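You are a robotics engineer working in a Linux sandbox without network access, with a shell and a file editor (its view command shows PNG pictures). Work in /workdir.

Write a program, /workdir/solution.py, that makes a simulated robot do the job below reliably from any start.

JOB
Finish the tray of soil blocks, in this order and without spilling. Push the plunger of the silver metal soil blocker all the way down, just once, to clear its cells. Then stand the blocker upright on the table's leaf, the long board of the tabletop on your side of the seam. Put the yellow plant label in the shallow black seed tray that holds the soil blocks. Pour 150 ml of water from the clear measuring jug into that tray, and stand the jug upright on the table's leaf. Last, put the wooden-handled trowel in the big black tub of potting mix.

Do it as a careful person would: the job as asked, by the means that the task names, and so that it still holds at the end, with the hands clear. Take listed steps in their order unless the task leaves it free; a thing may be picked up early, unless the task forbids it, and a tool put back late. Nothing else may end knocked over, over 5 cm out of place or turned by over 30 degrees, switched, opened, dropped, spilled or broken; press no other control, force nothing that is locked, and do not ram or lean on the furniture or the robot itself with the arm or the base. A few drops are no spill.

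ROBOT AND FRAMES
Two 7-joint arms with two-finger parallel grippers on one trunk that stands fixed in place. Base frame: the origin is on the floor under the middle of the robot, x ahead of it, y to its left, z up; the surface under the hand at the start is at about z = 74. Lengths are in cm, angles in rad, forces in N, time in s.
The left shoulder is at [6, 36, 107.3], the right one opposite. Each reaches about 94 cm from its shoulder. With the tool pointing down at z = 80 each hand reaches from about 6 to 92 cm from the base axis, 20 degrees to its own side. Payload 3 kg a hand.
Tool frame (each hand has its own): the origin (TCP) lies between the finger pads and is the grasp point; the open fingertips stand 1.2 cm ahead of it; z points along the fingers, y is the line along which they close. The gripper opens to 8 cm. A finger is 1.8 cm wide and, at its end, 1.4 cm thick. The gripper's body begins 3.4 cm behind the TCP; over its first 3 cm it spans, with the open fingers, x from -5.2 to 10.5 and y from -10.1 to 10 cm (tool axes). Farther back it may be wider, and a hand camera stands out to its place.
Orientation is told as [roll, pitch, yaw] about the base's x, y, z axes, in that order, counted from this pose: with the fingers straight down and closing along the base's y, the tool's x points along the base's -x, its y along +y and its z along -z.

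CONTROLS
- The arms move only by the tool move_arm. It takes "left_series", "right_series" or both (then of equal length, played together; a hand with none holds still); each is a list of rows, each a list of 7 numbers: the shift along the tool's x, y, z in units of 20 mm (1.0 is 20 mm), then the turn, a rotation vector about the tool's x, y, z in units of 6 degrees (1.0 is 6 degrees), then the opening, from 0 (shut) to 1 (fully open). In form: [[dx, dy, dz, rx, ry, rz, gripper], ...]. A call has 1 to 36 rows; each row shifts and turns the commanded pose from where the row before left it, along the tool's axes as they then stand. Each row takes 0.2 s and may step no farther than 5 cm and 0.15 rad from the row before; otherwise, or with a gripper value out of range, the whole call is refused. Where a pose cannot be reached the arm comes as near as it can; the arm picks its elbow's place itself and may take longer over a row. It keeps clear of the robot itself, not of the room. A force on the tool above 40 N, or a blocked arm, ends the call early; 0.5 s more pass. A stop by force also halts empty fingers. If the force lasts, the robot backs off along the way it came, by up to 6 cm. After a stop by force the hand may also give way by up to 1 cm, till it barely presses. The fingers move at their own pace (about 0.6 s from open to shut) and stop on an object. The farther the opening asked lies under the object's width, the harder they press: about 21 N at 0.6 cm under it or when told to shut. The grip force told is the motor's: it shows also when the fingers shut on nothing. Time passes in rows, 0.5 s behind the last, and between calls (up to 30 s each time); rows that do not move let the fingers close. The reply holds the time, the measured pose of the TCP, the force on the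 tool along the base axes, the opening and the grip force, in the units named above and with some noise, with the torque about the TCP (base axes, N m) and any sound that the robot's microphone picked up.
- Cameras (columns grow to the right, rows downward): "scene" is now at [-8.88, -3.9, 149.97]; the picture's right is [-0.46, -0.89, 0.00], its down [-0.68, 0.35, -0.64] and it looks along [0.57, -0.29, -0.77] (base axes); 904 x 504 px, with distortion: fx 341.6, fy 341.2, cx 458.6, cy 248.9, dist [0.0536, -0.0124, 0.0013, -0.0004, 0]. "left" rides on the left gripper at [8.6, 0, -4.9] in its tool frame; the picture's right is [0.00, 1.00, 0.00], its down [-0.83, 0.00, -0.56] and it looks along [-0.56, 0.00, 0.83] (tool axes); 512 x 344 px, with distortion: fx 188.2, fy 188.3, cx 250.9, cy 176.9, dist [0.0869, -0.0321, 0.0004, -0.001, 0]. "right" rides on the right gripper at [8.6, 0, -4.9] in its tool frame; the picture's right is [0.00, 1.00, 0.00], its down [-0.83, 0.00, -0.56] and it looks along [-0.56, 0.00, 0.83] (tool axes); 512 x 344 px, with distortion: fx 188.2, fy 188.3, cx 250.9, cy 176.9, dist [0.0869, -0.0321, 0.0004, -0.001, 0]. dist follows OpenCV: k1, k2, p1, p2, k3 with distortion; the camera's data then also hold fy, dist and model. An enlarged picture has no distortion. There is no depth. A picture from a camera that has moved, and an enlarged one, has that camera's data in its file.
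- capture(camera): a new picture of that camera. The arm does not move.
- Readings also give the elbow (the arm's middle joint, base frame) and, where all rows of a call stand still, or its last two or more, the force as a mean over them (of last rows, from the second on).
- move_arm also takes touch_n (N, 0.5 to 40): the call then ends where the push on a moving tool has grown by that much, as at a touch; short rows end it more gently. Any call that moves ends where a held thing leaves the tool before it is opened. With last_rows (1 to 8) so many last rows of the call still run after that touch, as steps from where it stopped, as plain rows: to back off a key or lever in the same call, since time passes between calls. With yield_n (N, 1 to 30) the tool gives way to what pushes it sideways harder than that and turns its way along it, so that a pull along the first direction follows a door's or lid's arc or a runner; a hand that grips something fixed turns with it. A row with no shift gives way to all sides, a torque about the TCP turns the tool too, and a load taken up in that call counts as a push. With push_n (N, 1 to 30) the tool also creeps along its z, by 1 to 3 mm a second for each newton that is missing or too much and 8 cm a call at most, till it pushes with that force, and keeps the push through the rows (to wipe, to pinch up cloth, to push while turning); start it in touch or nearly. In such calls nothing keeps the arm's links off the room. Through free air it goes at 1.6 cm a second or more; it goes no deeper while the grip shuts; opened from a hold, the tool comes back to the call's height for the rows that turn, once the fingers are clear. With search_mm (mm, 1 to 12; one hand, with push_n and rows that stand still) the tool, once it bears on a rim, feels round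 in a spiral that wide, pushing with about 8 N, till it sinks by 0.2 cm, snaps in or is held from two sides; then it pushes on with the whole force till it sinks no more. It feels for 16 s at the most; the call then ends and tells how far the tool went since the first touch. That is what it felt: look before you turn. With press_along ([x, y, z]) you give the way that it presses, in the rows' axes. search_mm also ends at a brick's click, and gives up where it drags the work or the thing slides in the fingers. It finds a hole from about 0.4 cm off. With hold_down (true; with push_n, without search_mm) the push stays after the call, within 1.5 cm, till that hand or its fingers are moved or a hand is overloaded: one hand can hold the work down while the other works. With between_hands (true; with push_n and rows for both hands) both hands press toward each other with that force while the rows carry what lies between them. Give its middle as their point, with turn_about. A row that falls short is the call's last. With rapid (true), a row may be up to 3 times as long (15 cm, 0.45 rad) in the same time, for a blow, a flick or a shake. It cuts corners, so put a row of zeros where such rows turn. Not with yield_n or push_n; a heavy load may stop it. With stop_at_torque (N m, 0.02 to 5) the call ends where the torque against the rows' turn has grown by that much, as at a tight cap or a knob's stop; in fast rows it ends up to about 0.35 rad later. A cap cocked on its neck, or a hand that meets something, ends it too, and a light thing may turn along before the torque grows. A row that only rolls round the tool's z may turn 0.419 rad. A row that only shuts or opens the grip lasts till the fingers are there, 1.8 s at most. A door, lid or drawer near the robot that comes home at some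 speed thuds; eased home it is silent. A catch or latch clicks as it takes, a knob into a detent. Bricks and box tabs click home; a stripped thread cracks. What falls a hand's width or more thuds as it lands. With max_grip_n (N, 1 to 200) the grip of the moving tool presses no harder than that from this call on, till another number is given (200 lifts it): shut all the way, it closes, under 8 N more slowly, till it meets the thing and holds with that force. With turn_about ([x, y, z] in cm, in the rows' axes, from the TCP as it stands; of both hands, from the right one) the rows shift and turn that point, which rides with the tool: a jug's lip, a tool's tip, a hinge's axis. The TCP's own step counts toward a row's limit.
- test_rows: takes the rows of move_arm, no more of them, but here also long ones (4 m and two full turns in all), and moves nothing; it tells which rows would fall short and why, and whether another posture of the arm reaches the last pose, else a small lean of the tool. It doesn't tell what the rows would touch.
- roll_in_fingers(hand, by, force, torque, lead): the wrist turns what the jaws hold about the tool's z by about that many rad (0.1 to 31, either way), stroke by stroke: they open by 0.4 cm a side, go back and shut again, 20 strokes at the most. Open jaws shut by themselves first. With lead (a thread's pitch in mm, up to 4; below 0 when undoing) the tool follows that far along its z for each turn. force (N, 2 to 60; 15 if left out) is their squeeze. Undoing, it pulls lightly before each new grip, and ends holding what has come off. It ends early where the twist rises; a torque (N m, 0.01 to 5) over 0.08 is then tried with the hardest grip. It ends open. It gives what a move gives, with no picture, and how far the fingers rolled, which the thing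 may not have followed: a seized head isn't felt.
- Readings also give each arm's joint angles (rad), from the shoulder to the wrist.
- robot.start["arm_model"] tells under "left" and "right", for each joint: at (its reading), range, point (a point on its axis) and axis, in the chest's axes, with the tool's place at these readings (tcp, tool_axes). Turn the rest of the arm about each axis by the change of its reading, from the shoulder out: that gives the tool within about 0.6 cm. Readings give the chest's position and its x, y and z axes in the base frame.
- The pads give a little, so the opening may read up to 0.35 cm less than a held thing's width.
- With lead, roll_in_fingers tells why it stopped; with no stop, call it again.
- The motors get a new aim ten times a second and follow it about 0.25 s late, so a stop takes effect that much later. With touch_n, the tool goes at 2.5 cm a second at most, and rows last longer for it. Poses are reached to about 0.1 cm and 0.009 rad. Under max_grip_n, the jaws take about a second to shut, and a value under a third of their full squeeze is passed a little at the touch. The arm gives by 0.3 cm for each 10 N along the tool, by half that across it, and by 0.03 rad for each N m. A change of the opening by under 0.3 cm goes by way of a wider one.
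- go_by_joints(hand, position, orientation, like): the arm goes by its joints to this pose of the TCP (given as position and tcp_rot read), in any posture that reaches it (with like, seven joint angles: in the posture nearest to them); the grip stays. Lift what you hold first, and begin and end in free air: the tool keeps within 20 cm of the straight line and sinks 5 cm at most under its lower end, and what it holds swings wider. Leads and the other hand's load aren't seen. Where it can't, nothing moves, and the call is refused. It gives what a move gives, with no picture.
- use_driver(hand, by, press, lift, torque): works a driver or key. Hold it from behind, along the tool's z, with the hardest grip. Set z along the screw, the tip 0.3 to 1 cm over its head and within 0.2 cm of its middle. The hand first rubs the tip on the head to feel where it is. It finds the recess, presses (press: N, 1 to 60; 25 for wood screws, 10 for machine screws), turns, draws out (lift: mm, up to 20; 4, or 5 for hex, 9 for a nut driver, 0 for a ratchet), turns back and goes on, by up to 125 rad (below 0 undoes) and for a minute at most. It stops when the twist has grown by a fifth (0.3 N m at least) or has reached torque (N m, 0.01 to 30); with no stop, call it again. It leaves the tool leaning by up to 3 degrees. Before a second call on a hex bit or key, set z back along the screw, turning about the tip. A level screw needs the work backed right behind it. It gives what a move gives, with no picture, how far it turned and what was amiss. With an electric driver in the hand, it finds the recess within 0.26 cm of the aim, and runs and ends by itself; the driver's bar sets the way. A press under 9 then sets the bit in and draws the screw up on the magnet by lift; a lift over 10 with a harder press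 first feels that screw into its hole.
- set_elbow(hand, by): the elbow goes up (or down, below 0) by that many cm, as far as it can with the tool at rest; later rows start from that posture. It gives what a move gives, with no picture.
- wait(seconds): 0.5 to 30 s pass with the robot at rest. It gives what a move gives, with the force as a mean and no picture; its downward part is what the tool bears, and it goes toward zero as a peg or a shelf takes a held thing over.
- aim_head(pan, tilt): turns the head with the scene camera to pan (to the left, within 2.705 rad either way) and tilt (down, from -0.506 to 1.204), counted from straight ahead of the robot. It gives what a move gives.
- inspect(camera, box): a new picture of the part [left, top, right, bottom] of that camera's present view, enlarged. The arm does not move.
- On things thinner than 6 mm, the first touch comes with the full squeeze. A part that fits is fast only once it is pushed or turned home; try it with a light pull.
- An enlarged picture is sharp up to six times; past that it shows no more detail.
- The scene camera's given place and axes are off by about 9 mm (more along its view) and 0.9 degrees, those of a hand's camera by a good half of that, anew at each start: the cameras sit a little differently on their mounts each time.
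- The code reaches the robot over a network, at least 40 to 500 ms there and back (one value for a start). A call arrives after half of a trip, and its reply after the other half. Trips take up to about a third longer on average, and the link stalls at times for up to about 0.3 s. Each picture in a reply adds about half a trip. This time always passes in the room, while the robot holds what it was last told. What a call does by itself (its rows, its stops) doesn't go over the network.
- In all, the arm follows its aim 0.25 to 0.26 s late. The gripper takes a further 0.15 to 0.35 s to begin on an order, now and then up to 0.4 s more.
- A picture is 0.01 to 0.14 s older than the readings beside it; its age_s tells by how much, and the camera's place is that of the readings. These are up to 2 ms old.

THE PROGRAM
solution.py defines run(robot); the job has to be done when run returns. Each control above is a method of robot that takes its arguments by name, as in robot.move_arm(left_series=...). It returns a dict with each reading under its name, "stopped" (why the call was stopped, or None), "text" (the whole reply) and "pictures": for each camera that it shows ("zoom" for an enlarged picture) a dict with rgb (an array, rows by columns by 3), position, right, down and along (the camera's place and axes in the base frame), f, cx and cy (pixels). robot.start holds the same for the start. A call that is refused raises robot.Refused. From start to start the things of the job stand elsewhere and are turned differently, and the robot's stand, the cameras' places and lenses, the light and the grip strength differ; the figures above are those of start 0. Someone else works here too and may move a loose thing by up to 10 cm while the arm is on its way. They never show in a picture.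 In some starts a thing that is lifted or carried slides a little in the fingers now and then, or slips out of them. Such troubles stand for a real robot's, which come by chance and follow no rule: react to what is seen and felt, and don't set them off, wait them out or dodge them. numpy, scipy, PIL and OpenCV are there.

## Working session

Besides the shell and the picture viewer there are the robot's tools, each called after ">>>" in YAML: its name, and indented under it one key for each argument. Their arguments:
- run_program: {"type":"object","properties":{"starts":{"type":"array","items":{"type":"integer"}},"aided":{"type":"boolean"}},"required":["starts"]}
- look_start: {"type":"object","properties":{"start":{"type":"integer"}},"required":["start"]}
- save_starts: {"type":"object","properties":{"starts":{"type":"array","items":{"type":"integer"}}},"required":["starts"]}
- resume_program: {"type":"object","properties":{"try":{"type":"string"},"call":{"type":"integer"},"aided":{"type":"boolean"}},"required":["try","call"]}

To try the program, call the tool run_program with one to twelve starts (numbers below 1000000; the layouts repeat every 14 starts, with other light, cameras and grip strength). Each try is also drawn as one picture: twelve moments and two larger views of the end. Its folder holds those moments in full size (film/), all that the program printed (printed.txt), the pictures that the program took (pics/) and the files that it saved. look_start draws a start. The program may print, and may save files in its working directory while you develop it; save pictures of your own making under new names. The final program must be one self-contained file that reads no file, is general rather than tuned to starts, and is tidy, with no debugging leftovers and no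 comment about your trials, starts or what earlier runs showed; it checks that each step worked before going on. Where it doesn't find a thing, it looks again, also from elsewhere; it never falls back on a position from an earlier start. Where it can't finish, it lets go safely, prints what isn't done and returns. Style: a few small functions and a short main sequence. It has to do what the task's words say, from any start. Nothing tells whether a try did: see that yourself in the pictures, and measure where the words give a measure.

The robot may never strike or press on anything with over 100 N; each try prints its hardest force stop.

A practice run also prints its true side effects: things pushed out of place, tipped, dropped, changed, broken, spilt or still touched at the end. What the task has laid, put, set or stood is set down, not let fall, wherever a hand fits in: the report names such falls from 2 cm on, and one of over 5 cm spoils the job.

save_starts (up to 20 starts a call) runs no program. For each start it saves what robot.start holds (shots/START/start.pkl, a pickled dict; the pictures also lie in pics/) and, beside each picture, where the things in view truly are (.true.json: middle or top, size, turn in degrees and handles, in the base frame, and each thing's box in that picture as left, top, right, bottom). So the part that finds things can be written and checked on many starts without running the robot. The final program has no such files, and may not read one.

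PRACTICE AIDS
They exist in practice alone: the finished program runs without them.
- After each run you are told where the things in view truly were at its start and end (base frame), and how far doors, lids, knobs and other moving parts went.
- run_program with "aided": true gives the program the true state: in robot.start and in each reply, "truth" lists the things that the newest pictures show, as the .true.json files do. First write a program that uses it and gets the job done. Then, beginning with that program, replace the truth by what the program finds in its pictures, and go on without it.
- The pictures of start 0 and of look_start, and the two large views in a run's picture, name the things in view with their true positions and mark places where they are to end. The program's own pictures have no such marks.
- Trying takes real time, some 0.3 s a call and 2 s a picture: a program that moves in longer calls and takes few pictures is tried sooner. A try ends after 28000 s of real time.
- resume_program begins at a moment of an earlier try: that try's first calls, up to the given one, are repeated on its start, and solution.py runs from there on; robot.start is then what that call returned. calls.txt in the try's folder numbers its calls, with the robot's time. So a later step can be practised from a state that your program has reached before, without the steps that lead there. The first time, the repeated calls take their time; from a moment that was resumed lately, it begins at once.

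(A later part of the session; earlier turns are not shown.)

```bash
cd /workdir; cat dev/main.py
```

```text
"""Finish the tray of soil blocks.

Things are found by fitting their wire outlines to the edges in a picture, roughly with the
head camera and then closely with a hand camera. A place is (x, y, z, yaw) and a tool pose is
(x, y, z, roll, pitch, yaw), both in the base frame, in cm and rad.
"""
from contextlib import suppress
from dataclasses import dataclass
from itertools import product

import cv2
import numpy as np
from scipy.spatial.transform import Rotation

TABLE = 74.0  # height of the tabletop
TRAVEL = 110.0  # height at which a hand clears everything on the table
QUARTER = np.pi / 2
WATER_ML = 150
NEWTONS_PER_ML = 0.00981
LIP_HEIGHTS = {25: 21, 45: 15, 55: 10, 70: 10}  # of the jug over the table, by tilt in degrees


class Trouble(Exception):
    """A step went wrong and may be tried again."""


# Geometry

def heading(angle):
    return np.array([np.cos(angle), np.sin(angle)])


def beside(place, x, y, z=0, turn=0):
    """The place at an offset from another, in that one's own axes."""
    return place + np.r_[x * heading(place[3]) + y * heading(place[3] + QUARTER), z, turn]


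def tool_pose(place, roll=0, pitch=0):
    return np.r_[place[:3], roll, pitch, place[3]]


def at_height(pose, z):
    return np.r_[pose[:2], z, pose[3:]]


def axes(pose):
    return Rotation.from_euler("xyz", pose[3:]).as_matrix() * [-1, 1, -1]


def apart(pose, other):
    """Distance between two tool poses, counting 15 cm for a turn of one radian."""
    turn = Rotation.from_matrix(axes(pose).T @ axes(other)).magnitude()
    return np.linalg.norm(pose[:3] - other[:3]) + 15 * turn


def wire(spacing, *lines):
    """Short strokes along the given polylines and along their mirror images in y."""
    strokes = []
    for line in map(np.array, lines):
        run = np.r_[0, np.cumsum(np.linalg.norm(np.diff(line, axis=0), axis=1))]
        count = max(1, round(run[-1] / spacing))
        ends = (np.arange(count)[:, None] + [0.4, 0.6]) * run[-1] / count
        strokes.extend(np.stack([np.interp(ends, run, column) for column in line.T], -1))
    return strokes + [stroke * [1, -1, 1] for stroke in strokes]


def half_box(length, width, z):
    x, y = length / 2, width / 2
    return [(-x, 0, z), (-x, y, z), (x, y, z), (x, 0, z)]


def half_ring(radius, z, end=np.pi):
    return [(*radius * heading(angle), z) for angle in np.linspace(0, end, 40)]


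# The things: their shapes, where to search for them and how to hold them

@dataclass(eq=False)
class Thing:
    name: str
    colours: list  # mixes of red, green and blue in which its edges show
    step: float  # spacing of the coarsest search grid
    least: float  # agreement with a picture from which it counts as seen
    strokes: list

    def outline(self, places):
        """The ends of its strokes, for each of the places."""
        x, y, z = np.moveaxis(np.array(self.strokes), -1, 0)
        places = np.reshape(places, (-1, 1, 1, 4))
        flat = (x + 1j * y) * np.exp(1j * places[..., 3])
        return np.stack(np.broadcast_arrays(flat.real, flat.imag, z), -1) + places[..., :3]


GREY, BLUE, YELLOW, ORANGE = np.array([(0.4, 0.4, 0.2), (0, 0, 0.3), (-0.3, 0.6, -0.3), (0.3, 1.2, -1.5)])
LEAF = Thing("leaf", [GREY, ORANGE], 3, 0.3, wire(5, half_box(34.7, 148.5, 0)))
TRAY = Thing("tray", [GREY], 3, 0.2, wire(2, half_box(54.3, 27.4, 6.2), half_box(50.5, 23.5, 0.3)[:2]))
TUB = Thing("tub", [GREY], 3, 0.15, wire(
    5, half_box(66.7, 50.7, 15), half_box(63, 47, 15.3), half_box(52.6, 38.2, 7)))
BLOCKER = Thing("blocker", [BLUE], 1.5, 0.24, wire(
    1.5, half_box(20.5, 5.3, 10.2), half_box(20.6, 2.5, 17.9), half_box(7, 0.6, 25.9)))
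LABEL = Thing("label", [YELLOW], 1.5, 0.35, wire(0.8, [(-5, 0, 0.2), (-5, 0.9, 0.2), (3.4, 0.9, 0.2), (5, 0, 0.2)]))
JUG = Thing("jug", [GREY, ORANGE], 1.5, 0.3, wire(
    1.2, half_ring(5.05, 0.1), half_ring(5.2, 4.6), half_ring(6, 14.5, 2.6) + [(-7, 0, 14.5)],
    [(5.9, 1, 13.2), (8.3, 1, 13.2), (9.6, 1, 12), (9.9, 1, 10), (9.6, 1, 3), (9.6, 0, 3)]))
TROWEL = Thing("trowel", [0.5 * GREY, 0.3 * ORANGE], 1.5, 0.15, wire(
    1.2, [(-15.2, 0, 1.6), (-14, 1.5, 1.6), (-12, 1.7, 1.6), (-2.7, 1, 1.8)], [(-2.7, 0.4, 1.9), (2.8, 0.4, 1.9)],
    [(0.2, 3.1, 0.1), (7, 3.1, 0.1), (10, 2.5, 0.1), (13, 1.3, 0.1), (15.2, 0, 0.1)]) + wire(
    0.4, [(0.2, 0.4, 1.7), (0.2, 2, 1.1), (0.2, 3.1, 0.1)], [(-2.7, 0.4, 1.8), (-2.7, 1, 1.8)],
    [(-4.35, 0, 2.7), (-4.35, 0.8, 2.4)]))
FINGERS = Thing("fingers", [GREY], 0.3, 0.2, wire(
    0.25, [(0.9, 4, 0.9), (0.9, 5.48, 0.9), (0.9, 5.48, -0.45), (0.9, 6.68, -2.2)],
    [(0.9, 5, 0.9), (0.9, 5, -0.6), (-0.9, 5, -0.6), (-0.9, 4.2, -0.6)]))

# For each thing: what it is searched next to, the middles of the areas there, and their span.
AREAS = {
    LEAF: ("robot", [(40, 0)], (20, 60, 0, 0.4)),
    TRAY: (LEAF, [(43, 0)], (12, 60, 0, 0.4)),
    TUB: (TRAY, [(0, -45), (0, 45)], (12, 15, 0, 0.4)),
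    BLOCKER: (TRAY, [(-5, 0)], (18, 12, 0, QUARTER)),
    **{thing: (LEAF, [(0, 0)], (21, 78, 0, np.pi)) for thing in (LABEL, JUG, TROWEL)},
}


@dataclass
class Grip:
    thing: Thing
    along: float  # where the fingers close, on the thing's own x
    height: float
    width: float  # of what is then between the fingers
    opening: float
    turn: float
    lean: float

    def pose(self, place, up=0):
        """The tool pose that holds the thing at a place, or that far above it."""
        return tool_pose(beside(place, self.along, 0, self.height + up, self.turn), pitch=self.lean)

    def place(self, pose):
        """Where the thing is when it is held at a tool pose."""
        return beside(np.r_[pose[:3], pose[5] - self.turn], -self.along, 0, -self.height)


GRIPS = [
    Grip(thing, along, height + 0.6 * lean, width, opening, turn + flip, lean)
    for thing, along, height, width, opening, turn, leans in [
        (BLOCKER, 0, 25.6, 0.6, 0.6, 0, [0]),
        (LABEL, 0, 0.8, 1.7, 0.6, 0, [0, 0.25, 0.5]),
        (JUG, 8, 11.4, 4.85, 1, QUARTER, [0]),
        (TROWEL, -1.25, 0.8, 0.85, 0.6, 0, [0, 0.25, 0.5])]
    for flip in (0, -np.pi) for lean in leans]


# Finding a thing in a picture

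def project(picture, points):
    """The pixel of each point, as column + 1j * row."""
    frame = np.float32([picture["right"], picture["down"], picture["along"]])
    x, y, depth = np.moveaxis(np.float32(points - picture["position"]) @ frame.T, -1, 0)
    ray = (x + 1j * y) / np.maximum(depth, 0.1)
    k1, k2 = np.float32(picture["dist"][:2])
    square = np.minimum(abs(ray) ** 2, 3)
    return picture["f"] * (1 + k1 * square + k2 * square ** 2) * ray + complex(picture["cx"], picture["cy"])


def sample(image, pixels):
    return cv2.remap(image, np.float32(pixels.real), np.float32(pixels.imag), cv2.INTER_LINEAR)


def edge_field(picture, colours):
    """Cosine and sine of twice the edge direction at each pixel, fading where there is no edge."""
    field, energy = 0, 4
    for colour in np.float32(colours):
        dy, dx = np.gradient(cv2.GaussianBlur(np.float32(picture["rgb"]) @ colour, (0, 0), 1))
        field = field + np.dstack([dy * dy - dx * dx, -2 * dx * dy])
        energy = energy + dx * dx + dy * dy
    return field / energy[..., None]


def agreement(thing, picture, field, places):
    """How well the outline follows the edges; strokes across its main direction weigh more."""
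    pixels = project(picture, thing.outline(places))
    doubled = 2 * np.angle(pixels[..., 1] - pixels[..., 0])
    wanted = np.stack([np.cos(doubled), np.sin(doubled)], -1)
    weights = wanted - wanted.mean(1, keepdims=True) / 2
    return (sample(field, pixels.mean(-1)) * weights).sum((1, 2)) / (wanted * weights).sum((1, 2))


def fit(thing, picture, middles, span):
    """The thing's best place within span of the middles, coarse to fine, and its agreement."""
    field = edge_field(picture, thing.colours)
    steps = thing.step * np.array([1, 1, 1, 1.5 / np.abs(thing.strokes)[..., :2].max()])
    counts = np.ceil(span / steps)
    grid = np.array(list(product(*(np.arange(-count, count + 1) for count in counts))))
    best = np.reshape(middles, (-1, 4))
    for keep in (400, 150, 60, 20, 10, 1):
        places = np.unique((best[:, None] + grid * steps).reshape(-1, 4).round(5), axis=0)
        distance = np.linalg.norm(np.median(places[:, :3], 0) - picture["position"])
        blur = max(1, 0.35 * steps[0] * picture["f"] / distance)
        ridges = cv2.GaussianBlur(field, (0, 0), blur) - cv2.GaussianBlur(field, (0, 0), max(8, 4 * blur)) / 2
        batches = np.array_split(places, len(places) // 1000 + 1)
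        scores = np.concatenate([agreement(thing, picture, ridges, batch) for batch in batches])
        best, steps, grid = places[np.argsort(-scores)[:keep]], steps / 2, grid[abs(grid).max(1) <= 1]
    in_view = sample(np.ones_like(field), project(picture, thing.outline(best)).mean(-1)).mean()
    return best[0], scores.max() / max(in_view, 0.4)


# Moving a hand

class Hand:
    def __init__(self, robot, side, sign):
        self.robot, self.side = robot, side
        self.shoulder = np.array([6, 36 * sign])
        self.rest = np.array([48, 52 * sign, 120, 0, 0, 0.0])
        self.easy_yaw = -sign * QUARTER / 2  # from the arm's bearing, with the last joint at mid range
        self.posture = robot.start[side + "_joint angles"]
        self.opening, self.camera_error = 1, np.zeros(3)
        self.grip = self.source = None  # while it holds a thing: how, and at which pose it took it
        self.read(robot.start)

    def read(self, reply):
        self.pose = np.r_[reply[self.side + "_position"], reply[self.side + "_tcp_rot"]]
        self.gap = reply[self.side + "_finger_gap"]
        return reply

    def polar(self, pose):
        """A pose as radius and bearing from the shoulder, z, roll, pitch and wrist twist."""
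        x, y = pose[:2] - self.shoulder
        bearing = np.arctan2(y, x)
        twist = (pose[5] - bearing - self.easy_yaw + np.pi) % (2 * np.pi) - np.pi
        return np.r_[np.hypot(x, y), bearing, pose[2:5], twist]

    def strain(self, pose):
        """A cost that rises steeply toward the limits of the arm's reach and twist."""
        wrist = pose[:2] - 21 * axes(pose)[:2, 2]
        stretch = (np.linalg.norm(wrist - self.shoulder) - 53) / 21
        return stretch ** 8 + (self.polar(pose)[5] / 2.1) ** 8 + 2 * pose[4]

    def rows(self, poses, step, turn):
        """Rows that swing round the shoulder through the poses."""
        rows, last = [], self.pose
        for goal in poses:
            start, end = self.polar(last), self.polar(goal)
            out, swing, up, roll, pitch, twist = end - start
            length = np.linalg.norm([out, swing * max(start[0], end[0]), up])
            count = int(max(length / step, np.linalg.norm([roll, pitch, twist + swing]) / turn)) + 1
            for radius, bearing, z, roll, pitch, twist in np.linspace(start, end, count + 1)[1:]:
                pose = np.r_[self.shoulder + radius * heading(bearing), z, roll, pitch, twist + bearing + self.easy_yaw]
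                spin = Rotation.from_matrix(axes(last).T @ axes(pose)).as_rotvec(degrees=True)
                rows.append(np.r_[(pose - last)[:3] @ axes(last) / 2, spin / 6, self.opening].tolist())
                last = pose
        return rows

    def play(self, rows, **options):
        """Run the rows; returns why they were stopped, if they were."""
        for first in range(0, len(rows), 36):
            reply = self.read(self.robot.move_arm(**{self.side + "_series": rows[first:first + 36]}, **options))
            if reply["stopped"]:
                return reply["stopped"]
        return None

    def move(self, *poses, pace=1.0):
        pace = min(pace, 0.5) if self.grip else pace
        stopped = self.play(self.rows(poses, 3.5 * pace, 0.13 * pace))
        if self.lost_hold():
            raise Trouble(f"the {self.grip.thing.name} slipped out")
        if stopped or apart(self.pose, poses[-1]) > 4:
            raise Trouble(stopped or "the arm fell short")

    def touch(self, lowest):
        """Go down slowly until something is felt, or to the lowest height."""
        self.play(self.rows([at_height(self.pose, lowest)], 0.3, 0.1), touch_n=3)

    def way_to(self, pose):
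        """Poses that lead to one: straight if it is near, else over everything on the table."""
        if apart(self.pose, pose) < 5:
            return [pose]
        return [at_height(end, max(end[2], TRAVEL)) for end in (self.pose, pose)] + [pose]

    def reaches(self, route):
        rows = self.rows(self.way_to(route[0]) + route[1:], 22, 1)
        with suppress(self.robot.Refused):
            return "would fall short" not in self.robot.test_rows(**{self.side + "_series": rows})["text"]
        return False

    def park(self):
        if apart(self.pose, self.rest) > 2:
            self.move(*self.way_to(self.rest))
            with suppress(self.robot.Refused):
                self.read(self.robot.go_by_joints(
                    hand=self.side, position=self.rest[:3].tolist(), orientation=[0, 0, 0], like=self.posture))

    def jaws(self, opening):
        self.opening = opening
        self.play([[0] * 6 + [opening]] * 4)

    def lost_hold(self):
        return self.grip and self.gap < 0.25

    def load(self, seconds):
        return -self.read(self.robot.wait(seconds=seconds))[self.side + "_mean force"][2]

    def look(self):
        picture = self.robot.capture(camera=self.side)["pictures"][self.side]
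        return dict(picture, position=picture["position"] - axes(self.pose) @ self.camera_error)

    def calibrate(self):
        """Learn how far the camera sits off its mount from where it sees the open fingers."""
        picture = self.look()
        picture["position"] -= self.pose[:3]
        for key in ("position", "right", "down", "along"):
            picture[key] = picture[key] @ axes(self.pose)
        offset, score = fit(FINGERS, picture, np.zeros(4), (1.8, 1.8, 1.8, 0))
        if score > FINGERS.least:
            self.camera_error += offset[:3]


# Keeping track of the things

class Job:
    def __init__(self, robot):
        self.robot = robot
        self.hands = [Hand(robot, "left", 1), Hand(robot, "right", -1)]
        self.places = {"robot": np.array([0, 0, TABLE, 0])}
        self.missing = set(AREAS)
        self.plunger_pushed = False
        self.full_weight = None  # of the jug


def travel(job, hand, pose):
    for other in job.hands:
        if other is not hand:
            other.park()
    hand.move(*hand.way_to(pose))


def views(job):
    """Pictures of the table from one viewpoint after another."""
    for hand in job.hands:
        hand.park()
    for pan in (0.2, -0.2, 0.6):
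        job.robot.aim_head(pan=pan, tilt=0.85)
        yield job.robot.capture(camera="scene")["pictures"]["scene"]
    for hand, share in product(job.hands, (1, 0.4)):
        travel(job, hand, np.array([52, share * hand.rest[1], 115, 0, 0.4, 0]))
        yield hand.look()


def where(job, wanted):
    """The thing's place. If it is not known, the table is searched for all that is missing."""
    pictures = views(job)
    while wanted in job.missing:
        picture = next(pictures, None)
        if picture is None:
            raise Trouble(f"the {wanted.name} was not found")
        for thing, (base, offsets, span) in AREAS.items():
            if thing in job.missing and base not in job.missing:
                middles = [beside(job.places[base], *offset) for offset in offsets]
                place, score = fit(thing, picture, middles + [job.places.get(thing, middles[0])], span)
                if score > thing.least:
                    job.places[thing] = place
                    job.missing.remove(thing)
    return job.places[wanted]


def see(job, hand, thing):
    """Find the thing near its known place with a hand's camera."""
    place, score = fit(thing, hand.look(), job.places[thing], (12, 12, 0, AREAS[thing][2][3]))
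    if score < thing.least:
        job.missing.add(thing)
        raise Trouble(f"the {thing.name} is not where it was")
    job.places[thing] = place


def look_into(job, hand, container):
    travel(job, hand, tool_pose(beside(where(job, container), -28, 0, TRAVEL - TABLE)))
    see(job, hand, container)


def check_unmoved(job, hand, thing):
    place, score = fit(thing, hand.look(), job.places[thing], (1, 1, 0, 0))
    if score < thing.least:
        raise Trouble(f"the {thing.name} is no longer under the fingers")


# Picking and placing

def choose(job, thing, plans):
    """Of the (hand, grip, route) plans in reach, the one with the least strain and most room."""
    others = np.concatenate([other.outline(place).reshape(-1, 3) for other, place in job.places.items()
                             if other not in (thing, LEAF, "robot")])

    def crowding(pose):
        """A cost for other things within 5 cm of the box round the gripper's body."""
        outside = abs((others - pose[:3]) @ axes(pose) - [2.65, 0, -16.7]) - [7.85, 10.1, 13.3]
        return max(0, 5 - outside.max(1).min()) ** 2 / 2

    def cost(plan):
        hand, grip, route = plan
        length = sum(map(apart, [hand.pose] + route, route))
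        room = np.linalg.norm(others[:, :2] - grip.place(route[-1])[:2], axis=1).min()
        return length / 50 + 100 / (1 + room) + sum(hand.strain(pose) + crowding(pose) for pose in route)

    for hand, grip, route in sorted(plans, key=cost)[:40]:
        if hand.reaches(route):
            return hand, grip, route
    raise Trouble(f"no arm can make the move with the {thing.name}")


def ways_up(job, grip, place):
    """Routes that lift the thing, first drawing it out if it lies under the tub's rim."""
    tub = where(job, TUB)
    points = grip.thing.outline(place)[..., :2] - tub[:2]
    under = (points @ heading(tub[3])).max() + np.max(TUB.strokes) + 3.5
    if grip.thing is not TROWEL or not 0 < under < 20:
        return [[grip.pose(place, min(20, TRAVEL - TABLE - grip.height))]]
    exits = [place + beside(tub, -under, aside) - tub for aside in (-10, 0, 10, 20)]
    return [[grip.pose(clear, 3), grip.pose(clear, 20)] for clear in exits]


def ways_down(job, grip, target, offsets):
    places = [beside(where(job, target), *offset) for offset in offsets]
    return [[grip.pose(place, min(20, TRAVEL - TABLE - grip.height)), grip.pose(place)] for place in places]


def approach(job, thing, onward):
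    """Bring a hand over the thing, looking again until it is right above it."""
    looking = None
    for _ in range(6):
        place = where(job, thing)
        hand, grip, route = choose(job, thing, [
            (hand, grip, [grip.pose(place, 10), grip.pose(place), *up, *rest])
            for grip in GRIPS if grip.thing is thing
            for hand, up, rest in product(job.hands, ways_up(job, grip, place), onward(grip))])
        there = hand is looking and apart(hand.pose, route[0]) < 3
        hand.opening = grip.opening
        travel(job, hand, route[0])
        if there:
            return hand, grip, route[1:len(route) - len(onward(grip)[0])]
        see(job, hand, thing)
        looking = hand
    raise Trouble(f"the hand did not come to rest over the {thing.name}")


def pick(job, thing, onward):
    """Lift the thing with a hand and grip that can go on along one of the onward routes."""
    hand, grip, (pose, *up) = approach(job, thing, onward)
    hand.touch(pose[2])
    if hand.pose[2] > pose[2] + 1.8:
        raise Trouble(f"the hand met something above the {thing.name}")
    check_unmoved(job, hand, thing)
    hand.jaws(0)
    if abs(hand.gap - grip.width) > 0.4:
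        hand.jaws(grip.opening)
        raise Trouble(f"the fingers missed the {thing.name}")
    hand.grip, hand.source = grip, pose
    hand.move(at_height(pose, pose[2] + 3), pace=0.15)
    hand.move(*up)
    return hand


def release(job, hand):
    grip, hand.grip = hand.grip, None
    job.places[grip.thing] = grip.place(hand.pose)
    hand.jaws(grip.opening)
    hand.move(at_height(hand.pose, hand.pose[2] + 10), pace=0.5)


def put(job, hand, target, offsets):
    """Set the held thing down at one of the offsets from the target, and see that it stays."""
    grip, thing = hand.grip, hand.grip.thing
    _, _, (above, pose) = choose(job, thing, [(hand, grip, way) for way in ways_down(job, grip, target, offsets)])
    hand.move(above, at_height(pose, pose[2] + 6))
    hand.touch(pose[2] - 4.5)
    if hand.pose[2] > pose[2] + 4:
        raise Trouble(f"something is in the way of the {thing.name}")
    release(job, hand)
    see(job, hand, thing)
    if np.linalg.norm((job.places[thing] - grip.place(pose))[:2]) > 7:
        raise Trouble(f"the {thing.name} did not stay where it was put")


def put_back(job):
    """Leave both hands empty: what is still held goes back to where it was taken."""
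    for hand in job.hands:
        if hand.lost_hold():
            job.places[hand.grip.thing] = at_height(hand.grip.place(hand.pose), TABLE)
            hand.grip = None
        elif hand.grip:
            with suppress(Trouble):
                hand.move(*hand.way_to(at_height(hand.source, hand.source[2] + 6)))
            hand.touch(TABLE)
            release(job, hand)


# Pouring

def ways_to_pour(job, grip):
    """Routes that tip the jug about its lip, over the empty near end of the tray."""
    routes = []
    for turn in (0, -0.4, 0.4):
        lip, route = beside(where(job, TRAY), -17, 3, 0, turn), []
        for degrees, height in LIP_HEIGHTS.items():
            tilt = np.radians(degrees)
            back, up = 15 * heading(tilt) - 2.9 * heading(tilt + QUARTER)
            route.append(tool_pose(beside(lip, back, 0, height + up, grip.turn), roll=-np.sign(grip.turn) * tilt))
        routes.append(route)
    return routes


def still_to_pour(job, hand, seconds):
    return WATER_ML - (job.full_weight - hand.load(seconds)) / NEWTONS_PER_ML


def pour(job, hand):
    """Tip the jug a little farther each time, until it has lost the weight of the water."""
    _, _, route = choose(job, JUG, [(hand, hand.grip, way) for way in ways_to_pour(job, hand.grip)])
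    upright = hand.pose
    try:
        hand.move(at_height(route[0], 106), *route[:2], pace=0.4)
        job.full_weight = job.full_weight or (hand.load(30) + hand.load(30)) / 2
        tilt, lacking = 45, still_to_pour(job, hand, 10)
        while lacking > 4 and tilt < max(LIP_HEIGHTS):
            tilt += np.clip(lacking / 30, 0.25, 3)
            hand.move(np.array([np.interp(tilt, list(LIP_HEIGHTS), values) for values in zip(*route)]), pace=0.15)
            job.robot.wait(seconds=4)
            lacking = still_to_pour(job, hand, 5 if lacking > 100 else 25)
    finally:
        hand.move(route[1], route[0], at_height(route[0], 106), upright, pace=0.4)
    if still_to_pour(job, hand, 30) > 15:
        raise Trouble("too little water was poured")


# The steps of the job

def clear_blocker(job):
    if job.plunger_pushed:
        raise Trouble("the plunger may be pushed only once")
    hand, _, (pose, *_) = approach(job, BLOCKER, lambda grip: [[]])
    hand.jaws(0)
    hand.touch(pose[2])
    top = hand.pose
    if not 0.8 < top[2] - pose[2] < 3:
        raise Trouble("the fingertips missed the plunger")
    check_unmoved(job, hand, BLOCKER)
    job.plunger_pushed = True
    hand.play(hand.rows([at_height(top, top[2] - 5)], 0.5, 0.1))
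    hand.play([[0] * 7] * 8, push_n=22)
    # The plates meet the tray before the plunger meets its stop; rocking the blocker frees the rest.
    if top[2] - hand.pose[2] < 6:
        for way in (1, -1):
            hand.play([[0, 0, 0, way / 6, 0, 0, 0]] * 14 + [[0] * 7] * 3, push_n=22, turn_about=[0, 2.7, 22])
    depth = top[2] - hand.pose[2]
    hand.move(at_height(hand.pose, top[2] + 3), pace=0.17)
    if not 4.3 < depth < 6:
        raise Trouble("the plunger did not go all the way down")


def stand_blocker(job):
    ends = [(-2, y, 0, turn) for y in (-48, -42, 42, 48) for turn in (0, np.pi)]
    hand = pick(job, BLOCKER, lambda grip: ways_down(job, grip, LEAF, ends))
    put(job, hand, LEAF, ends)


def lay_label(job):
    crosswise = [(-11, y, 0.6, turn) for y in (-1, 1.5, 4) for turn in (-QUARTER, QUARTER)]
    hand = pick(job, LABEL, lambda grip: ways_down(job, grip, TRAY, crosswise))
    look_into(job, hand, TRAY)
    put(job, hand, TRAY, crosswise)


def water_tray(job):
    hand = pick(job, JUG, lambda grip: ways_to_pour(job, grip))
    look_into(job, hand, TRAY)
    pour(job, hand)
    put(job, hand, LEAF, [(-2, y, 0, turn * QUARTER) for y in range(-16, 17, 8) for turn in range(4)])


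def lay_trowel(job):
    on_soil = [(-9, y, 8, turn) for y in (-6, 0, 6) for turn in (-0.5, 0, 0.5)]
    nearest = min(job.hands, key=lambda hand: np.linalg.norm(where(job, TUB)[:2] - hand.shoulder))
    look_into(job, nearest, TUB)
    hand = pick(job, TROWEL, lambda grip: ways_down(job, grip, TUB, on_soil))
    put(job, hand, TUB, on_soil)


def get_ready(job):
    for hand in job.hands:
        hand.park()
        hand.calibrate()


def withdraw(job):
    for hand in job.hands:
        hand.park()


def attempt(job, step):
    """Try a step a few times, emptying the hands after each failure; True once it has worked."""
    for _ in range(5):
        try:
            step(job)
            return True
        except (Trouble, job.robot.Refused) as trouble:
            print(f"{step.__name__}: {trouble}")
        with suppress(Trouble, job.robot.Refused):
            put_back(job)
    return False


def run(robot):
    job = Job(robot)
    steps = [get_ready, clear_blocker, stand_blocker, lay_label, water_tray, lay_trowel]
    while steps and attempt(job, steps[0]):
        steps.pop(0)
    if not attempt(job, withdraw):
        steps.append(withdraw)
    print("Not done: " + ", ".join(step.__name__ for step in steps) if steps else "All done.")
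```

```bash
cd /workdir; cat dev/e12.py; cat mk; cat dev/spy.py dev/hook.py; ls runs/018_start114 runs/018_start114/pics; cat runs/018_start114/spy.txt | cut -c1-220
```

```text
def run(robot):
    global SPY
    SPY=Spy(robot); job=Job(SPY); get_ready(job)
    L,R=job.hands
    hand,grip,(pose,*_)=approach(job,BLOCKER,lambda g:[[]])
    for z in (99.2,98.8,98.4,98,97.6,97.2):
        hand.move(at_height(pose,z),pace=.3); hand.jaws(0); hand.jaws(.4)
    hand.move(at_height(pose,98.2),pace=.3); hand.jaws(0); hand.move(at_height(pose,101),pace=.15); hand.load(3); hand.look(); hand.touch(96); hand.jaws(.6); hand.move(at_height(pose,110))
    g=Grip(LABEL,-2.5,.6,1.7,.6,0,0); GRIPS[:]=[g,Grip(LABEL,2.5,.6,1.7,.6,np.pi,0)]
    hand=pick(job,LABEL,lambda g:[[]]); other=R if hand is L else L; s=np.sign(hand.shoulder[1])
    A=np.array([46,20,96,0,-.65,-s*QUARTER]); hand.move(A)
    def rel(d): return np.r_[A[:3]+axes(A)@[-d,0,1.1],0,-.65,s*QUARTER]
    other.opening=.6
    other.move(*other.way_to(rel(12))); other.look()
    for d in (8,7,6.3,5.7):
        other.play(other.rows([rel(d)],.5,.1))
    other.jaws(0); SPY.inspect(camera='scene',box=[300,120,520,242]); hand.jaws(.6)
    hand.play(hand.rows([A+np.r_[axes(A)@[0,0,1.6],0,0,0]],.5,.1)); hand.jaws(0); other.jaws(.6)
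    other.move(rel(12)); SPY.inspect(camera='scene',box=[300,120,520,242]); hand.look()
#!/bin/bash
cat dev/main.py dev/spy.py dev/hook.py > solution.py; python3 -c "import solution" && rm -rf __pycache__

import pickle as _pk, time as _tm
class Spy:
    """dev only: logs calls, truth changes"""
    def __init__(s,robot):
        s._r=robot; s.start=robot.start; s.Refused=robot.Refused; s.T={}; s.log=[]; s.n=0; s.note(robot.start,'start',{})
    def out(s,*a): print(*a,file=open('spy.txt','a'))
    def note(s,r,name,kw):
        for t in r.get('truth') or []:
            if t['name']=='soil block' or (t['name']=='plant label' and t['centre'][0]>70 and t['centre'][1]>45): continue
            o=s.T.get(t['name']); s.T[t['name']]=t
            if o and 'centre' in t and 'yaw' in t and (np.linalg.norm(np.subtract(o['centre'],t['centre']))>.25 or abs(o['tilt']-t['tilt'])>1):
                s.out('      TRUE',t['name'],t['centre'],t['yaw'],t['tilt'])
        if r.get('pictures'):
            s.log.append((s.n,name,kw,{k:{a:b for a,b in p.items() if a!='rgb'} for k,p in r['pictures'].items()},dict(s.T),{k:v for k,v in r.items() if k.endswith(('position','tcp_rot'))}))
            _pk.dump(s.log,open('log.pkl','wb'))
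    def __getattr__(s,name):
        f=getattr(s._r,name)
        def call(**kw):
            r=f(**kw); s.n+=1
            if name in('move_arm','wait','go_by_joints'):
                h=s.h='left' if 'left_series' in kw else 'right' if 'right_series' in kw else kw.get('hand') or s.h
                extra=[l for l in r['text'].split('\n') if not l.startswith(('time_s','left_','right_','chest','head','left joints','right joints'))]
                s.out('  #%d'%s.n,name[:4],h[0],r['time_s'],r[h+'_position'],r[h+'_tcp_rot'],r.get(h+'_mean force') or r[h+'_contact_force'],'gap',r[h+'_finger_gap'],r[h+'_gripper_force'],'q',[round(v,1) for v in r[h+'_joint angles']],' | '.join(extra)[:130])
            elif name=='test_rows': s.out('  #%d'%s.n,r['text'][:200])
            s.note(r,name,kw)
            return r
        return call

np.set_printoptions(precision=2,suppress=True,linewidth=200)
_run,_fit,_choose,_attempt,_stp=run,fit,choose,attempt,still_to_pour
_N={'leaf':'table leaf','tray':'seed tray','tub':'mixing tub','blocker':'soil blocker','label':'plant label','jug':'measuring jug','trowel':'garden trowel'}
def _true(n):
    t=SPY.T.get(_N.get(n))
    if not t: return None
    c=np.array((t.get('centre') or t['top'])[:2]); y=np.radians(t['yaw'])
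    if n=='jug': c=c-1.7*heading(y)
    if n=='leaf': c=c+[2.25,-2]
    if n=='trowel': y+=np.pi/2
    return np.r_[c,74,y]
FITS=[]
def fit(thing,picture,middles,span):
    import sys
    t0=_tm.process_time(); p,s=_fit(thing,picture,middles,span); t=_true(thing.name); per=2*np.pi if thing.name in('jug','trowel') else np.pi
    e=None if t is None else np.r_[p[:2]-t[:2],np.degrees((p[3]-t[3]+per/2)%per-per/2)]
    who=sys._getframe(1).f_code.co_name+'/'+sys._getframe(2).f_code.co_name
    SPY.out('FIT',who,thing.name,p,'q %.2f'%s,'err',e,'%.1fs'%(_tm.process_time()-t0))
    FITS.append(dict(who=who,name=thing.name,place=p,score=s,true=t,err=e,pic={k:v for k,v in picture.items() if k!='rgb'},idx=len(SPY.log)-2,middles=middles,span=span)); _pk.dump(FITS,open('fits.pkl','wb'))
    return p,s
def choose(job,thing,plans):
    t0=_tm.process_time(); h,g,r=_choose(job,thing,plans)
    SPY.out('CHOSE',thing.name,len(plans),h.side,'turn %.2f lean %.2f'%(g.turn,g.lean),r[0],r[-1],'r',[int(h.polar(p)[0]) for p in r],'tw',[round(float(h.polar(p)[5]),1) for p in (r[0],r[-1])],'%.1fs'%(_tm.process_time()-t0))
    return h,g,r
def attempt(job,step):
    SPY.out('STEP',step.__name__)
    def s(job):
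        try: step(job)
        except Exception as e: SPY.out('TROUBLE',repr(e)); raise
    s.__name__=step.__name__
    return _attempt(job,s)
def still_to_pour(job,hand,sec):
    v=_stp(job,hand,sec); SPY.out('LACK %.1f tilt %.1f full %.3f'%(v,np.degrees(hand.pose[3]),job.full_weight)); return v
def run(robot):
    global SPY
    SPY=Spy(robot); _run(SPY)
runs/018_start114:
calls.txt
film
film.png
fits.pkl
log.pkl
pics
printed.txt
solution.py
spy.txt

runs/018_start114/pics:
000_left.json
000_left.png
000_right.json
000_right.png
000_scene.json
000_scene.png
003_left.json
003_left.png
007_right.json
007_right.png
009_scene.json
009_scene.png
013_left.json
013_left.png
045_left.json
045_left.png
053_left.json
053_left.png
058_left.json
058_left.png
066_right.json
066_right.png
073_zoom.json
073_zoom.png
080_zoom.json
080_zoom.png
081_left.json
081_left.png
  #1 move l 2.8 [47.82, 51.88, 120.07] [0.0, 0.0, -0.001] [0.2, 0.0, 0.2] gap 8.01 0.1 q [-0.1, -0.4, -0.2, 2.1, -0.1, 1.4, -0.3] 
  #2 go_b l 3.7 [47.99, 51.97, 120.0] [0.0, 0.0, 0.0] [0.8, -0.3, 0.8] gap 8.01 0.1 q [-0.1, -0.4, -0.2, 2.1, -0.1, 1.4, -0.3] 
FIT calibrate/get_ready fingers [-0.77  0.86  0.84  0.  ] q 0.68 err None 0.2s
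  #4 move r 7.5 [48.0, -51.89, 120.11] [0.0, 0.0, -0.002] [0.6, -0.3, -0.2] gap 8.0 0.1 q [-0.0, -0.4, -0.3, 2.1, -0.1, 1.4, -0.3] 
  #5 go_b r 8.6 [48.0, -51.92, 120.01] [0.0, 0.0, -0.002] [-0.1, 0.3, -0.1] gap 8.0 0.1 q [0.2, -0.4, -0.5, 2.1, -0.2, 1.4, -0.2] 
FIT calibrate/get_ready fingers [-0.04 -0.47  0.44  0.  ] q 0.62 err None 0.2s
FIT where/approach leaf [43.   29.53 74.   -0.01] q 0.56 err [ 0.75  1.53 -0.76] 0.4s
FIT where/approach tray [87.68 11.62 74.   -0.05] q 0.55 err [1.38 0.62 0.87] 0.3s
FIT where/approach tub [ 85.97 -24.03  74.    -0.06] q 0.40 err [ 1.07  0.47 -1.37] 0.4s
FIT where/approach blocker [75.05 12.55 74.   -0.  ] q 0.42 err [ 0.75  0.75 -0.  ] 0.4s
FIT where/approach label [43.75 43.41 74.    2.19] q 0.58 err [1.25 0.81 0.74] 0.5s
FIT where/approach jug [32.45 -6.75 74.   -0.01] q 0.47 err [ 1.05  0.75 -0.76] 2.5s
FIT where/approach trowel [ 39.02 -24.    74.     0.02] q 0.41 err [0.92 0.7  0.86] 2.7s
  #9 every row is in reach
CHOSE blocker 4 left turn 0.00 lean 0.00 [ 75.05  12.55 109.6    0.     0.    -0.  ] [ 75.05  12.55 110.     0.     0.    -0.  ] r [72, 72, 72] tw [1.1, 1.1] 0.0s
  #10 move l 23.1 [75.03, 12.53, 109.64] [0.0, 0.0, -0.001] [-0.1, 0.2, -1.1] gap 4.8 0.1 q [0.3, 0.6, 0.1, 1.1, -0.0, 1.4, 0.3] 
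FIT see/approach blocker [74.16 11.75 74.    0.01] q 0.46 err [-0.14 -0.05  0.39] 0.3s
  #12 every row is in reach
CHOSE blocker 4 left turn 0.00 lean 0.00 [ 74.16  11.75 109.6    0.     0.     0.01] [ 74.16  11.75 110.     0.     0.     0.01] r [72, 72, 72] tw [1.1, 1.1] 0.0s
  #13 move l 24.6 [74.07, 11.72, 109.53] [0.0, 0.0, 0.009] [0.3, 0.4, -0.1] gap 4.8 0.1 q [0.3, 0.6, 0.1, 1.2, -0.0, 1.4, 0.4] 
  #14 move l 27.3 [74.34, 11.69, 99.2] [0.0, 0.0, 0.009] [0.1, 0.0, 0.1] gap 4.8 0.0 q [0.3, 0.6, 0.1, 1.4, -0.0, 1.2, 0.4] 
  #15 move l 29.3 [74.31, 11.72, 98.99] [0.0, 0.002, 0.009] [-0.12, 0.27, -3.55] gap 0.0 32.3 q [0.3, 0.6, 0.1, 1.4, -0.0, 1.2, 0.4] 
      TRUE soil blocker [74.6, 11.8, 83.2] -180.0 0
  #16 move l 32.2 [74.35, 11.71, 98.95] [0.0, 0.0, 0.009] [-0.05, 0.05, -0.34] gap 3.19 0.1 q [0.3, 0.6, 0.1, 1.4, -0.0, 1.1, 0.4] 
  #17 move l 33.1 [74.18, 11.83, 99.05] [0.0, 0.0, 0.007] [0.5, 0.9, 0.2] gap 3.19 0.0 q [0.3, 0.6, 0.1, 1.4, -0.0, 1.1, 0.4] 
  #18 move l 34.9 [74.15, 11.85, 98.95] [0.0, 0.002, 0.009] [-0.25, 0.08, -1.52] gap 0.0 34.2 q [0.3, 0.6, 0.1, 1.4, -0.0, 1.1, 0.4] 
  #19 move l 36.8 [74.18, 11.85, 99.1] [0.0, 0.002, 0.009] [-0.19, 0.07, -0.57] gap 3.21 0.1 q [0.3, 0.6, 0.1, 1.4, -0.0, 1.1, 0.4] 
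  #20 move l 37.6 [74.19, 11.72, 98.46] [0.0, 0.0, 0.0] [0.5, -0.5, -0.3] gap 3.21 0.1 q [0.3, 0.6, 0.1, 1.4, -0.0, 1.1, 0.4] 
  #21 move l 39.5 [74.2, 11.75, 98.45] [0.0, 0.0, 0.0] [0.3, 0.58, 0.07] gap 0.56 43.0 q [0.3, 0.6, 0.1, 1.4, -0.0, 1.1, 0.4] 
  #22 move l 41.4 [74.2, 11.75, 98.44] [0.0, 0.0, 0.0] [-0.11, 0.11, 0.27] gap 3.26 0.0 q [0.3, 0.6, 0.1, 1.4, -0.0, 1.1, 0.4] 
  #23 move l 42.2 [74.12, 11.72, 97.96] [0.0, 0.0, 0.009] [-0.2, -0.5, -0.1] gap 3.26 0.1 q [0.3, 0.6, 0.1, 1.4, -0.0, 1.1, 0.4] 
  #24 move l 44.1 [74.12, 11.73, 97.95] [0.0, 0.0, 0.009] [-0.14, 0.51, -0.17] gap 0.57 43.4 q [0.3, 0.6, 0.1, 1.4, -0.0, 1.1, 0.4] 
  #25 move l 45.9 [74.12, 11.73, 97.95] [0.0, 0.0, 0.009] [-0.24, 0.17, -0.06] gap 3.19 0.0 q [0.3, 0.6, 0.1, 1.4, -0.0, 1.1, 0.4] 
  #26 move l 46.8 [74.1, 11.75, 97.55] [0.0, 0.0, 0.009] [1.0, 0.8, 0.4] gap 3.19 0.0 q [0.3, 0.6, 0.1, 1.4, -0.0, 1.1, 0.4] 
  #27 move l 48.8 [74.11, 11.76, 97.55] [0.0, 0.0, 0.009] [-0.29, 0.44, 0.25] gap 0.59 43.7 q [0.3, 0.6, 0.1, 1.4, -0.0, 1.1, 0.4] 
  #28 move l 50.7 [74.11, 11.76, 97.55] [0.0, 0.0, 0.009] [0.05, -0.03, 0.36] gap 3.2 0.1 q [0.3, 0.6, 0.1, 1.4, -0.0, 1.1, 0.4] 
  #29 move l 51.5 [74.17, 11.76, 97.15] [0.0, 0.0, 0.009] [0.2, 0.2, 0.7] gap 3.2 0.1 q [0.3, 0.6, 0.1, 1.4, -0.0, 1.1, 0.4] 
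  #30 move l 53.4 [74.16, 11.76, 97.15] [0.0, 0.0, 0.0] [-0.22, 0.25, 0.06] gap 0.61 43.7 q [0.3, 0.6, 0.1, 1.4, -0.0, 1.1, 0.4] 
  #31 move l 55.2 [74.16, 11.76, 97.16] [0.0, 0.0, 0.0] [-0.07, -0.01, -0.09] gap 3.21 0.0 q [0.3, 0.6, 0.1, 1.4, -0.0, 1.1, 0.4] 
  #32 move l 56.1 [74.15, 11.78, 98.07] [0.0, 0.0, 0.009] [0.0, 0.5, -0.5] gap 3.21 0.1 q [0.3, 0.6, 0.1, 1.4, -0.0, 1.1, 0.4] 
  #33 move l 58.0 [74.15, 11.77, 98.11] [0.0, 0.0, 0.009] [0.08, -0.37, 0.06] gap 0.55 44.3 q [0.3, 0.6, 0.1, 1.4, -0.0, 1.1, 0.4] 
  #34 move l 59.8 [74.24, 11.72, 101.13] [0.0, 0.002, 0.009] [1.3, 0.3, -6.8] gap 0.55 43.7 q [0.3, 0.6, 0.1, 1.3, -0.0, 1.2, 0.4] 
      TRUE soil blocker [74.7, 11.7, 86.2] -180.0 0
  #35 wait l 63.5 [74.23, 11.73, 101.1] [0.0, 0.002, 0.009] [0.11, 0.08, -6.6] gap 0.55 44.2 q [0.3, 0.6, 0.1, 1.3, -0.0, 1.2, 0.4] 
  #37 move l 66.7 [74.18, 11.71, 98.13] [0.0, 0.002, 0.009] [0.6, 0.0, -6.9] gap 0.55 43.9 q [0.3, 0.6, 0.1, 1.4, -0.0, 1.1, 0.4] stopped in row 12 (left hand): the force on the tool changed by as much as was asked; the 
      TRUE soil blocker [74.6, 11.7, 83.2] -180.0 0
  #38 move l 68.6 [74.13, 11.79, 98.2] [0.0, 0.0, 0.009] [-0.15, 0.16, -1.11] gap 4.78 0.1 q [0.3, 0.6, 0.1, 1.4, -0.0, 1.1, 0.4] 
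  #39 move l 70.0 [74.08, 11.88, 110.04] [0.0, 0.0, 0.009] [-0.2, 0.0, 0.3] gap 4.78 0.1 q [0.3, 0.6, 0.1, 1.2, -0.0, 1.4, 0.4] 
  #40 every row is in reach
CHOSE label 4 left turn 3.14 lean 0.00 [42.29 45.44 84.6   0.    0.    5.34] [42.29 45.44 94.6   0.    0.    5.34] r [37, 37, 37] tw [-0.4, -0.4] 0.0s
  #41 move l 75.9 [42.38, 45.33, 84.35] [0.002, 0.004, -0.95] [-0.5, -0.6, -0.2] gap 4.78 0.1 q [0.0, 0.0, -0.3, 2.8, 0.0, 0.3, -1.2] 
FIT see/approach label [42.44 42.61 74.    2.18] q 0.78 err [-0.06  0.01 -0.07] 0.2s
  #43 every row is in reach
CHOSE label 4 left turn 3.14 lean 0.00 [41.01 44.66 84.6   0.    0.    5.32] [41.01 44.66 94.6   0.    0.    5.32] r [36, 36, 36] tw [-0.4, -0.4] 0.0s
  #44 move l 77.3 [41.12, 44.71, 84.58] [0.0, -0.005, -0.956] [-0.4, 0.5, -0.6] gap 4.78 0.3 q [0.0, -0.0, -0.3, 2.8, -0.0, 0.3, -1.2] 
  #45 move l 84.9 [41.2, 44.48, 75.24] [-0.002, -0.005, -0.956] [0.1, 1.6, 0.2] gap 4.81 0.0 q [-0.2, 0.4, -0.0, 2.8, 0.3, 0.0, -1.4] stopped in row 34 (left hand): the force on the tool changed by as much as was asked; 
FIT check_unmoved/pick label [42.48 42.56 74.    2.18] q 0.72 err [-0.02 -0.04 -0.07] 0.1s
  #47 move l 87.1 [41.2, 44.48, 75.24] [-0.002, -0.005, -0.956] [-0.08, -0.06, 0.08] gap 1.67 43.9 q [-0.2, 0.4, -0.0, 2.8, 0.3, 0.0, -1.4] 
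  #48 move l 88.7 [40.99, 44.76, 77.62] [0.002, 0.002, -0.967] [-0.4, 0.1, 0.3] gap 1.67 43.4 q [-0.1, 0.3, -0.1, 2.8, 0.3, 0.1, -1.4] 
      TRUE plant label [42.3, 42.8, 76.5] -55.0 0
  #49 move l 91.4 [41.02, 44.7, 94.64] [0.002, 0.003, -0.965] [-0.1, 0.6, -0.5] gap 1.67 43.7 q [-0.0, -0.4, -0.3, 2.8, -0.2, 0.7, -1.1] 
      TRUE plant label [42.3, 42.8, 93.5] -55.0 0
  #50 move l 95.3 [46.12, 19.97, 96.16] [0.005, -0.658, -1.567] [0.5, 0.1, -0.5] gap 1.67 43.7 q [0.7, -0.2, -0.5, 2.6, 0.9, 0.7, -2.0] 
      TRUE plant label [46.1, 17.4, 96.7] -90.0 38
  #51 move r 101.6 [45.92, 9.66, 102.32] [0.002, -0.651, 1.571] [-0.1, 0.0, -0.5] gap 4.81 0.0 q [0.9, 0.1, -0.1, 2.2, 1.0, 0.5, -1.5] 
  #53 move r 104.3 [46.1, 12.94, 99.94] [0.002, -0.649, 1.571] [0.8, 0.0, 0.0] gap 4.81 0.0 q [1.0, 0.2, -0.1, 2.1, 1.0, 0.5, -1.5] 
  #54 move r 105.6 [46.07, 13.74, 99.3] [0.002, -0.649, 1.571] [0.2, 0.1, -0.5] gap 4.81 0.1 q [1.0, 0.2, -0.1, 2.1, 1.0, 0.5, -1.5] 
  #55 move r 106.6 [45.91, 14.37, 99.0] [-0.009, -0.649, 1.578] [0.2, 0.5, -0.5] gap 4.81 0.0 q [1.0, 0.2, -0.1, 2.1, 1.0, 0.5, -1.6] 
  #56 move r 107.7 [45.93, 14.71, 98.55] [0.002, -0.647, 1.562] [-0.7, 0.7, 0.2] gap 4.81 0.1 q [1.0, 0.3, -0.1, 2.1, 1.0, 0.5, -1.5] 
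  #57 move r 109.8 [46.06, 14.67, 98.58] [0.001, -0.649, 1.56] [1.86, 0.25, 0.03] gap 1.72 44.4 q [1.0, 0.3, -0.1, 2.1, 1.0, 0.5, -1.5] 
  #59 move l 111.9 [46.16, 20.01, 96.15] [0.005, -0.656, -1.571] [-0.61, -0.15, 0.13] gap 4.77 0.1 q [0.7, -0.2, -0.5, 2.6, 0.9, 0.7, -2.1] 
  #60 move l 113.3 [45.91, 19.1, 94.61] [-0.007, -0.651, -1.562] [-0.5, -1.5, 0.4] gap 4.77 0.1 q [0.7, -0.2, -0.5, 2.6, 0.9, 0.7, -2.1] 
  #61 move l 115.2 [45.91, 19.06, 94.57] [-0.005, -0.651, -1.567] [0.74, -1.11, -0.03] gap 0.0 41.3 q [0.7, -0.2, -0.5, 2.6, 0.9, 0.7, -2.1] 
  #62 move r 117.0 [45.97, 14.71, 98.59] [0.003, -0.646, 1.566] [-0.04, 0.21, 0.78] gap 4.82 0.1 q [1.0, 0.3, -0.1, 2.1, 1.0, 0.5, -1.5] 
      TRUE plant label [45.7, 18.8, 96.0] -97.0 19
  #63 move r 118.1 [46.05, 9.84, 102.37] [0.005, -0.654, 1.565] [0.1, 0.7, -0.6] gap 4.82 0.1 q [0.9, 0.1, -0.1, 2.2, 1.0, 0.6, -1.5] 
```

```bash
cd /workdir; python3 mont.py /tmp/m.png 2 1 runs/018_start114/pics/073_zoom.png runs/018_start114/pics/080_zoom.png runs/018_start114/pics/081_left.png runs/018_start114/pics/045_left.png; python3 -c "
from PIL import Image
for f in ['073_zoom','080_zoom','081_left','045_left']: print(Image.open('/workdir/runs/018_start114/pics/'+f+'.png').size)"; cat mont.py
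```

```text
(904, 506)
(904, 506)
(512, 344)
(512, 344)
import sys
from PIL import Image
# usage: mont.py out cols scale files...
out,cols,scale=sys.argv[1],int(sys.argv[2]),float(sys.argv[3])
ims=[Image.open(f).convert('RGB') for f in sys.argv[4:]]
ims=[i.resize((int(i.width*scale),int(i.height*scale)),Image.LANCZOS) for i in ims]
w=max(i.width for i in ims);h=max(i.height for i in ims)
M=Image.new('RGB',(w*cols,h*((len(ims)+cols-1)//cols)))
for k,i in enumerate(ims): M.paste(i,((k%cols)*w,(k//cols)*h))
M.save(out)
```

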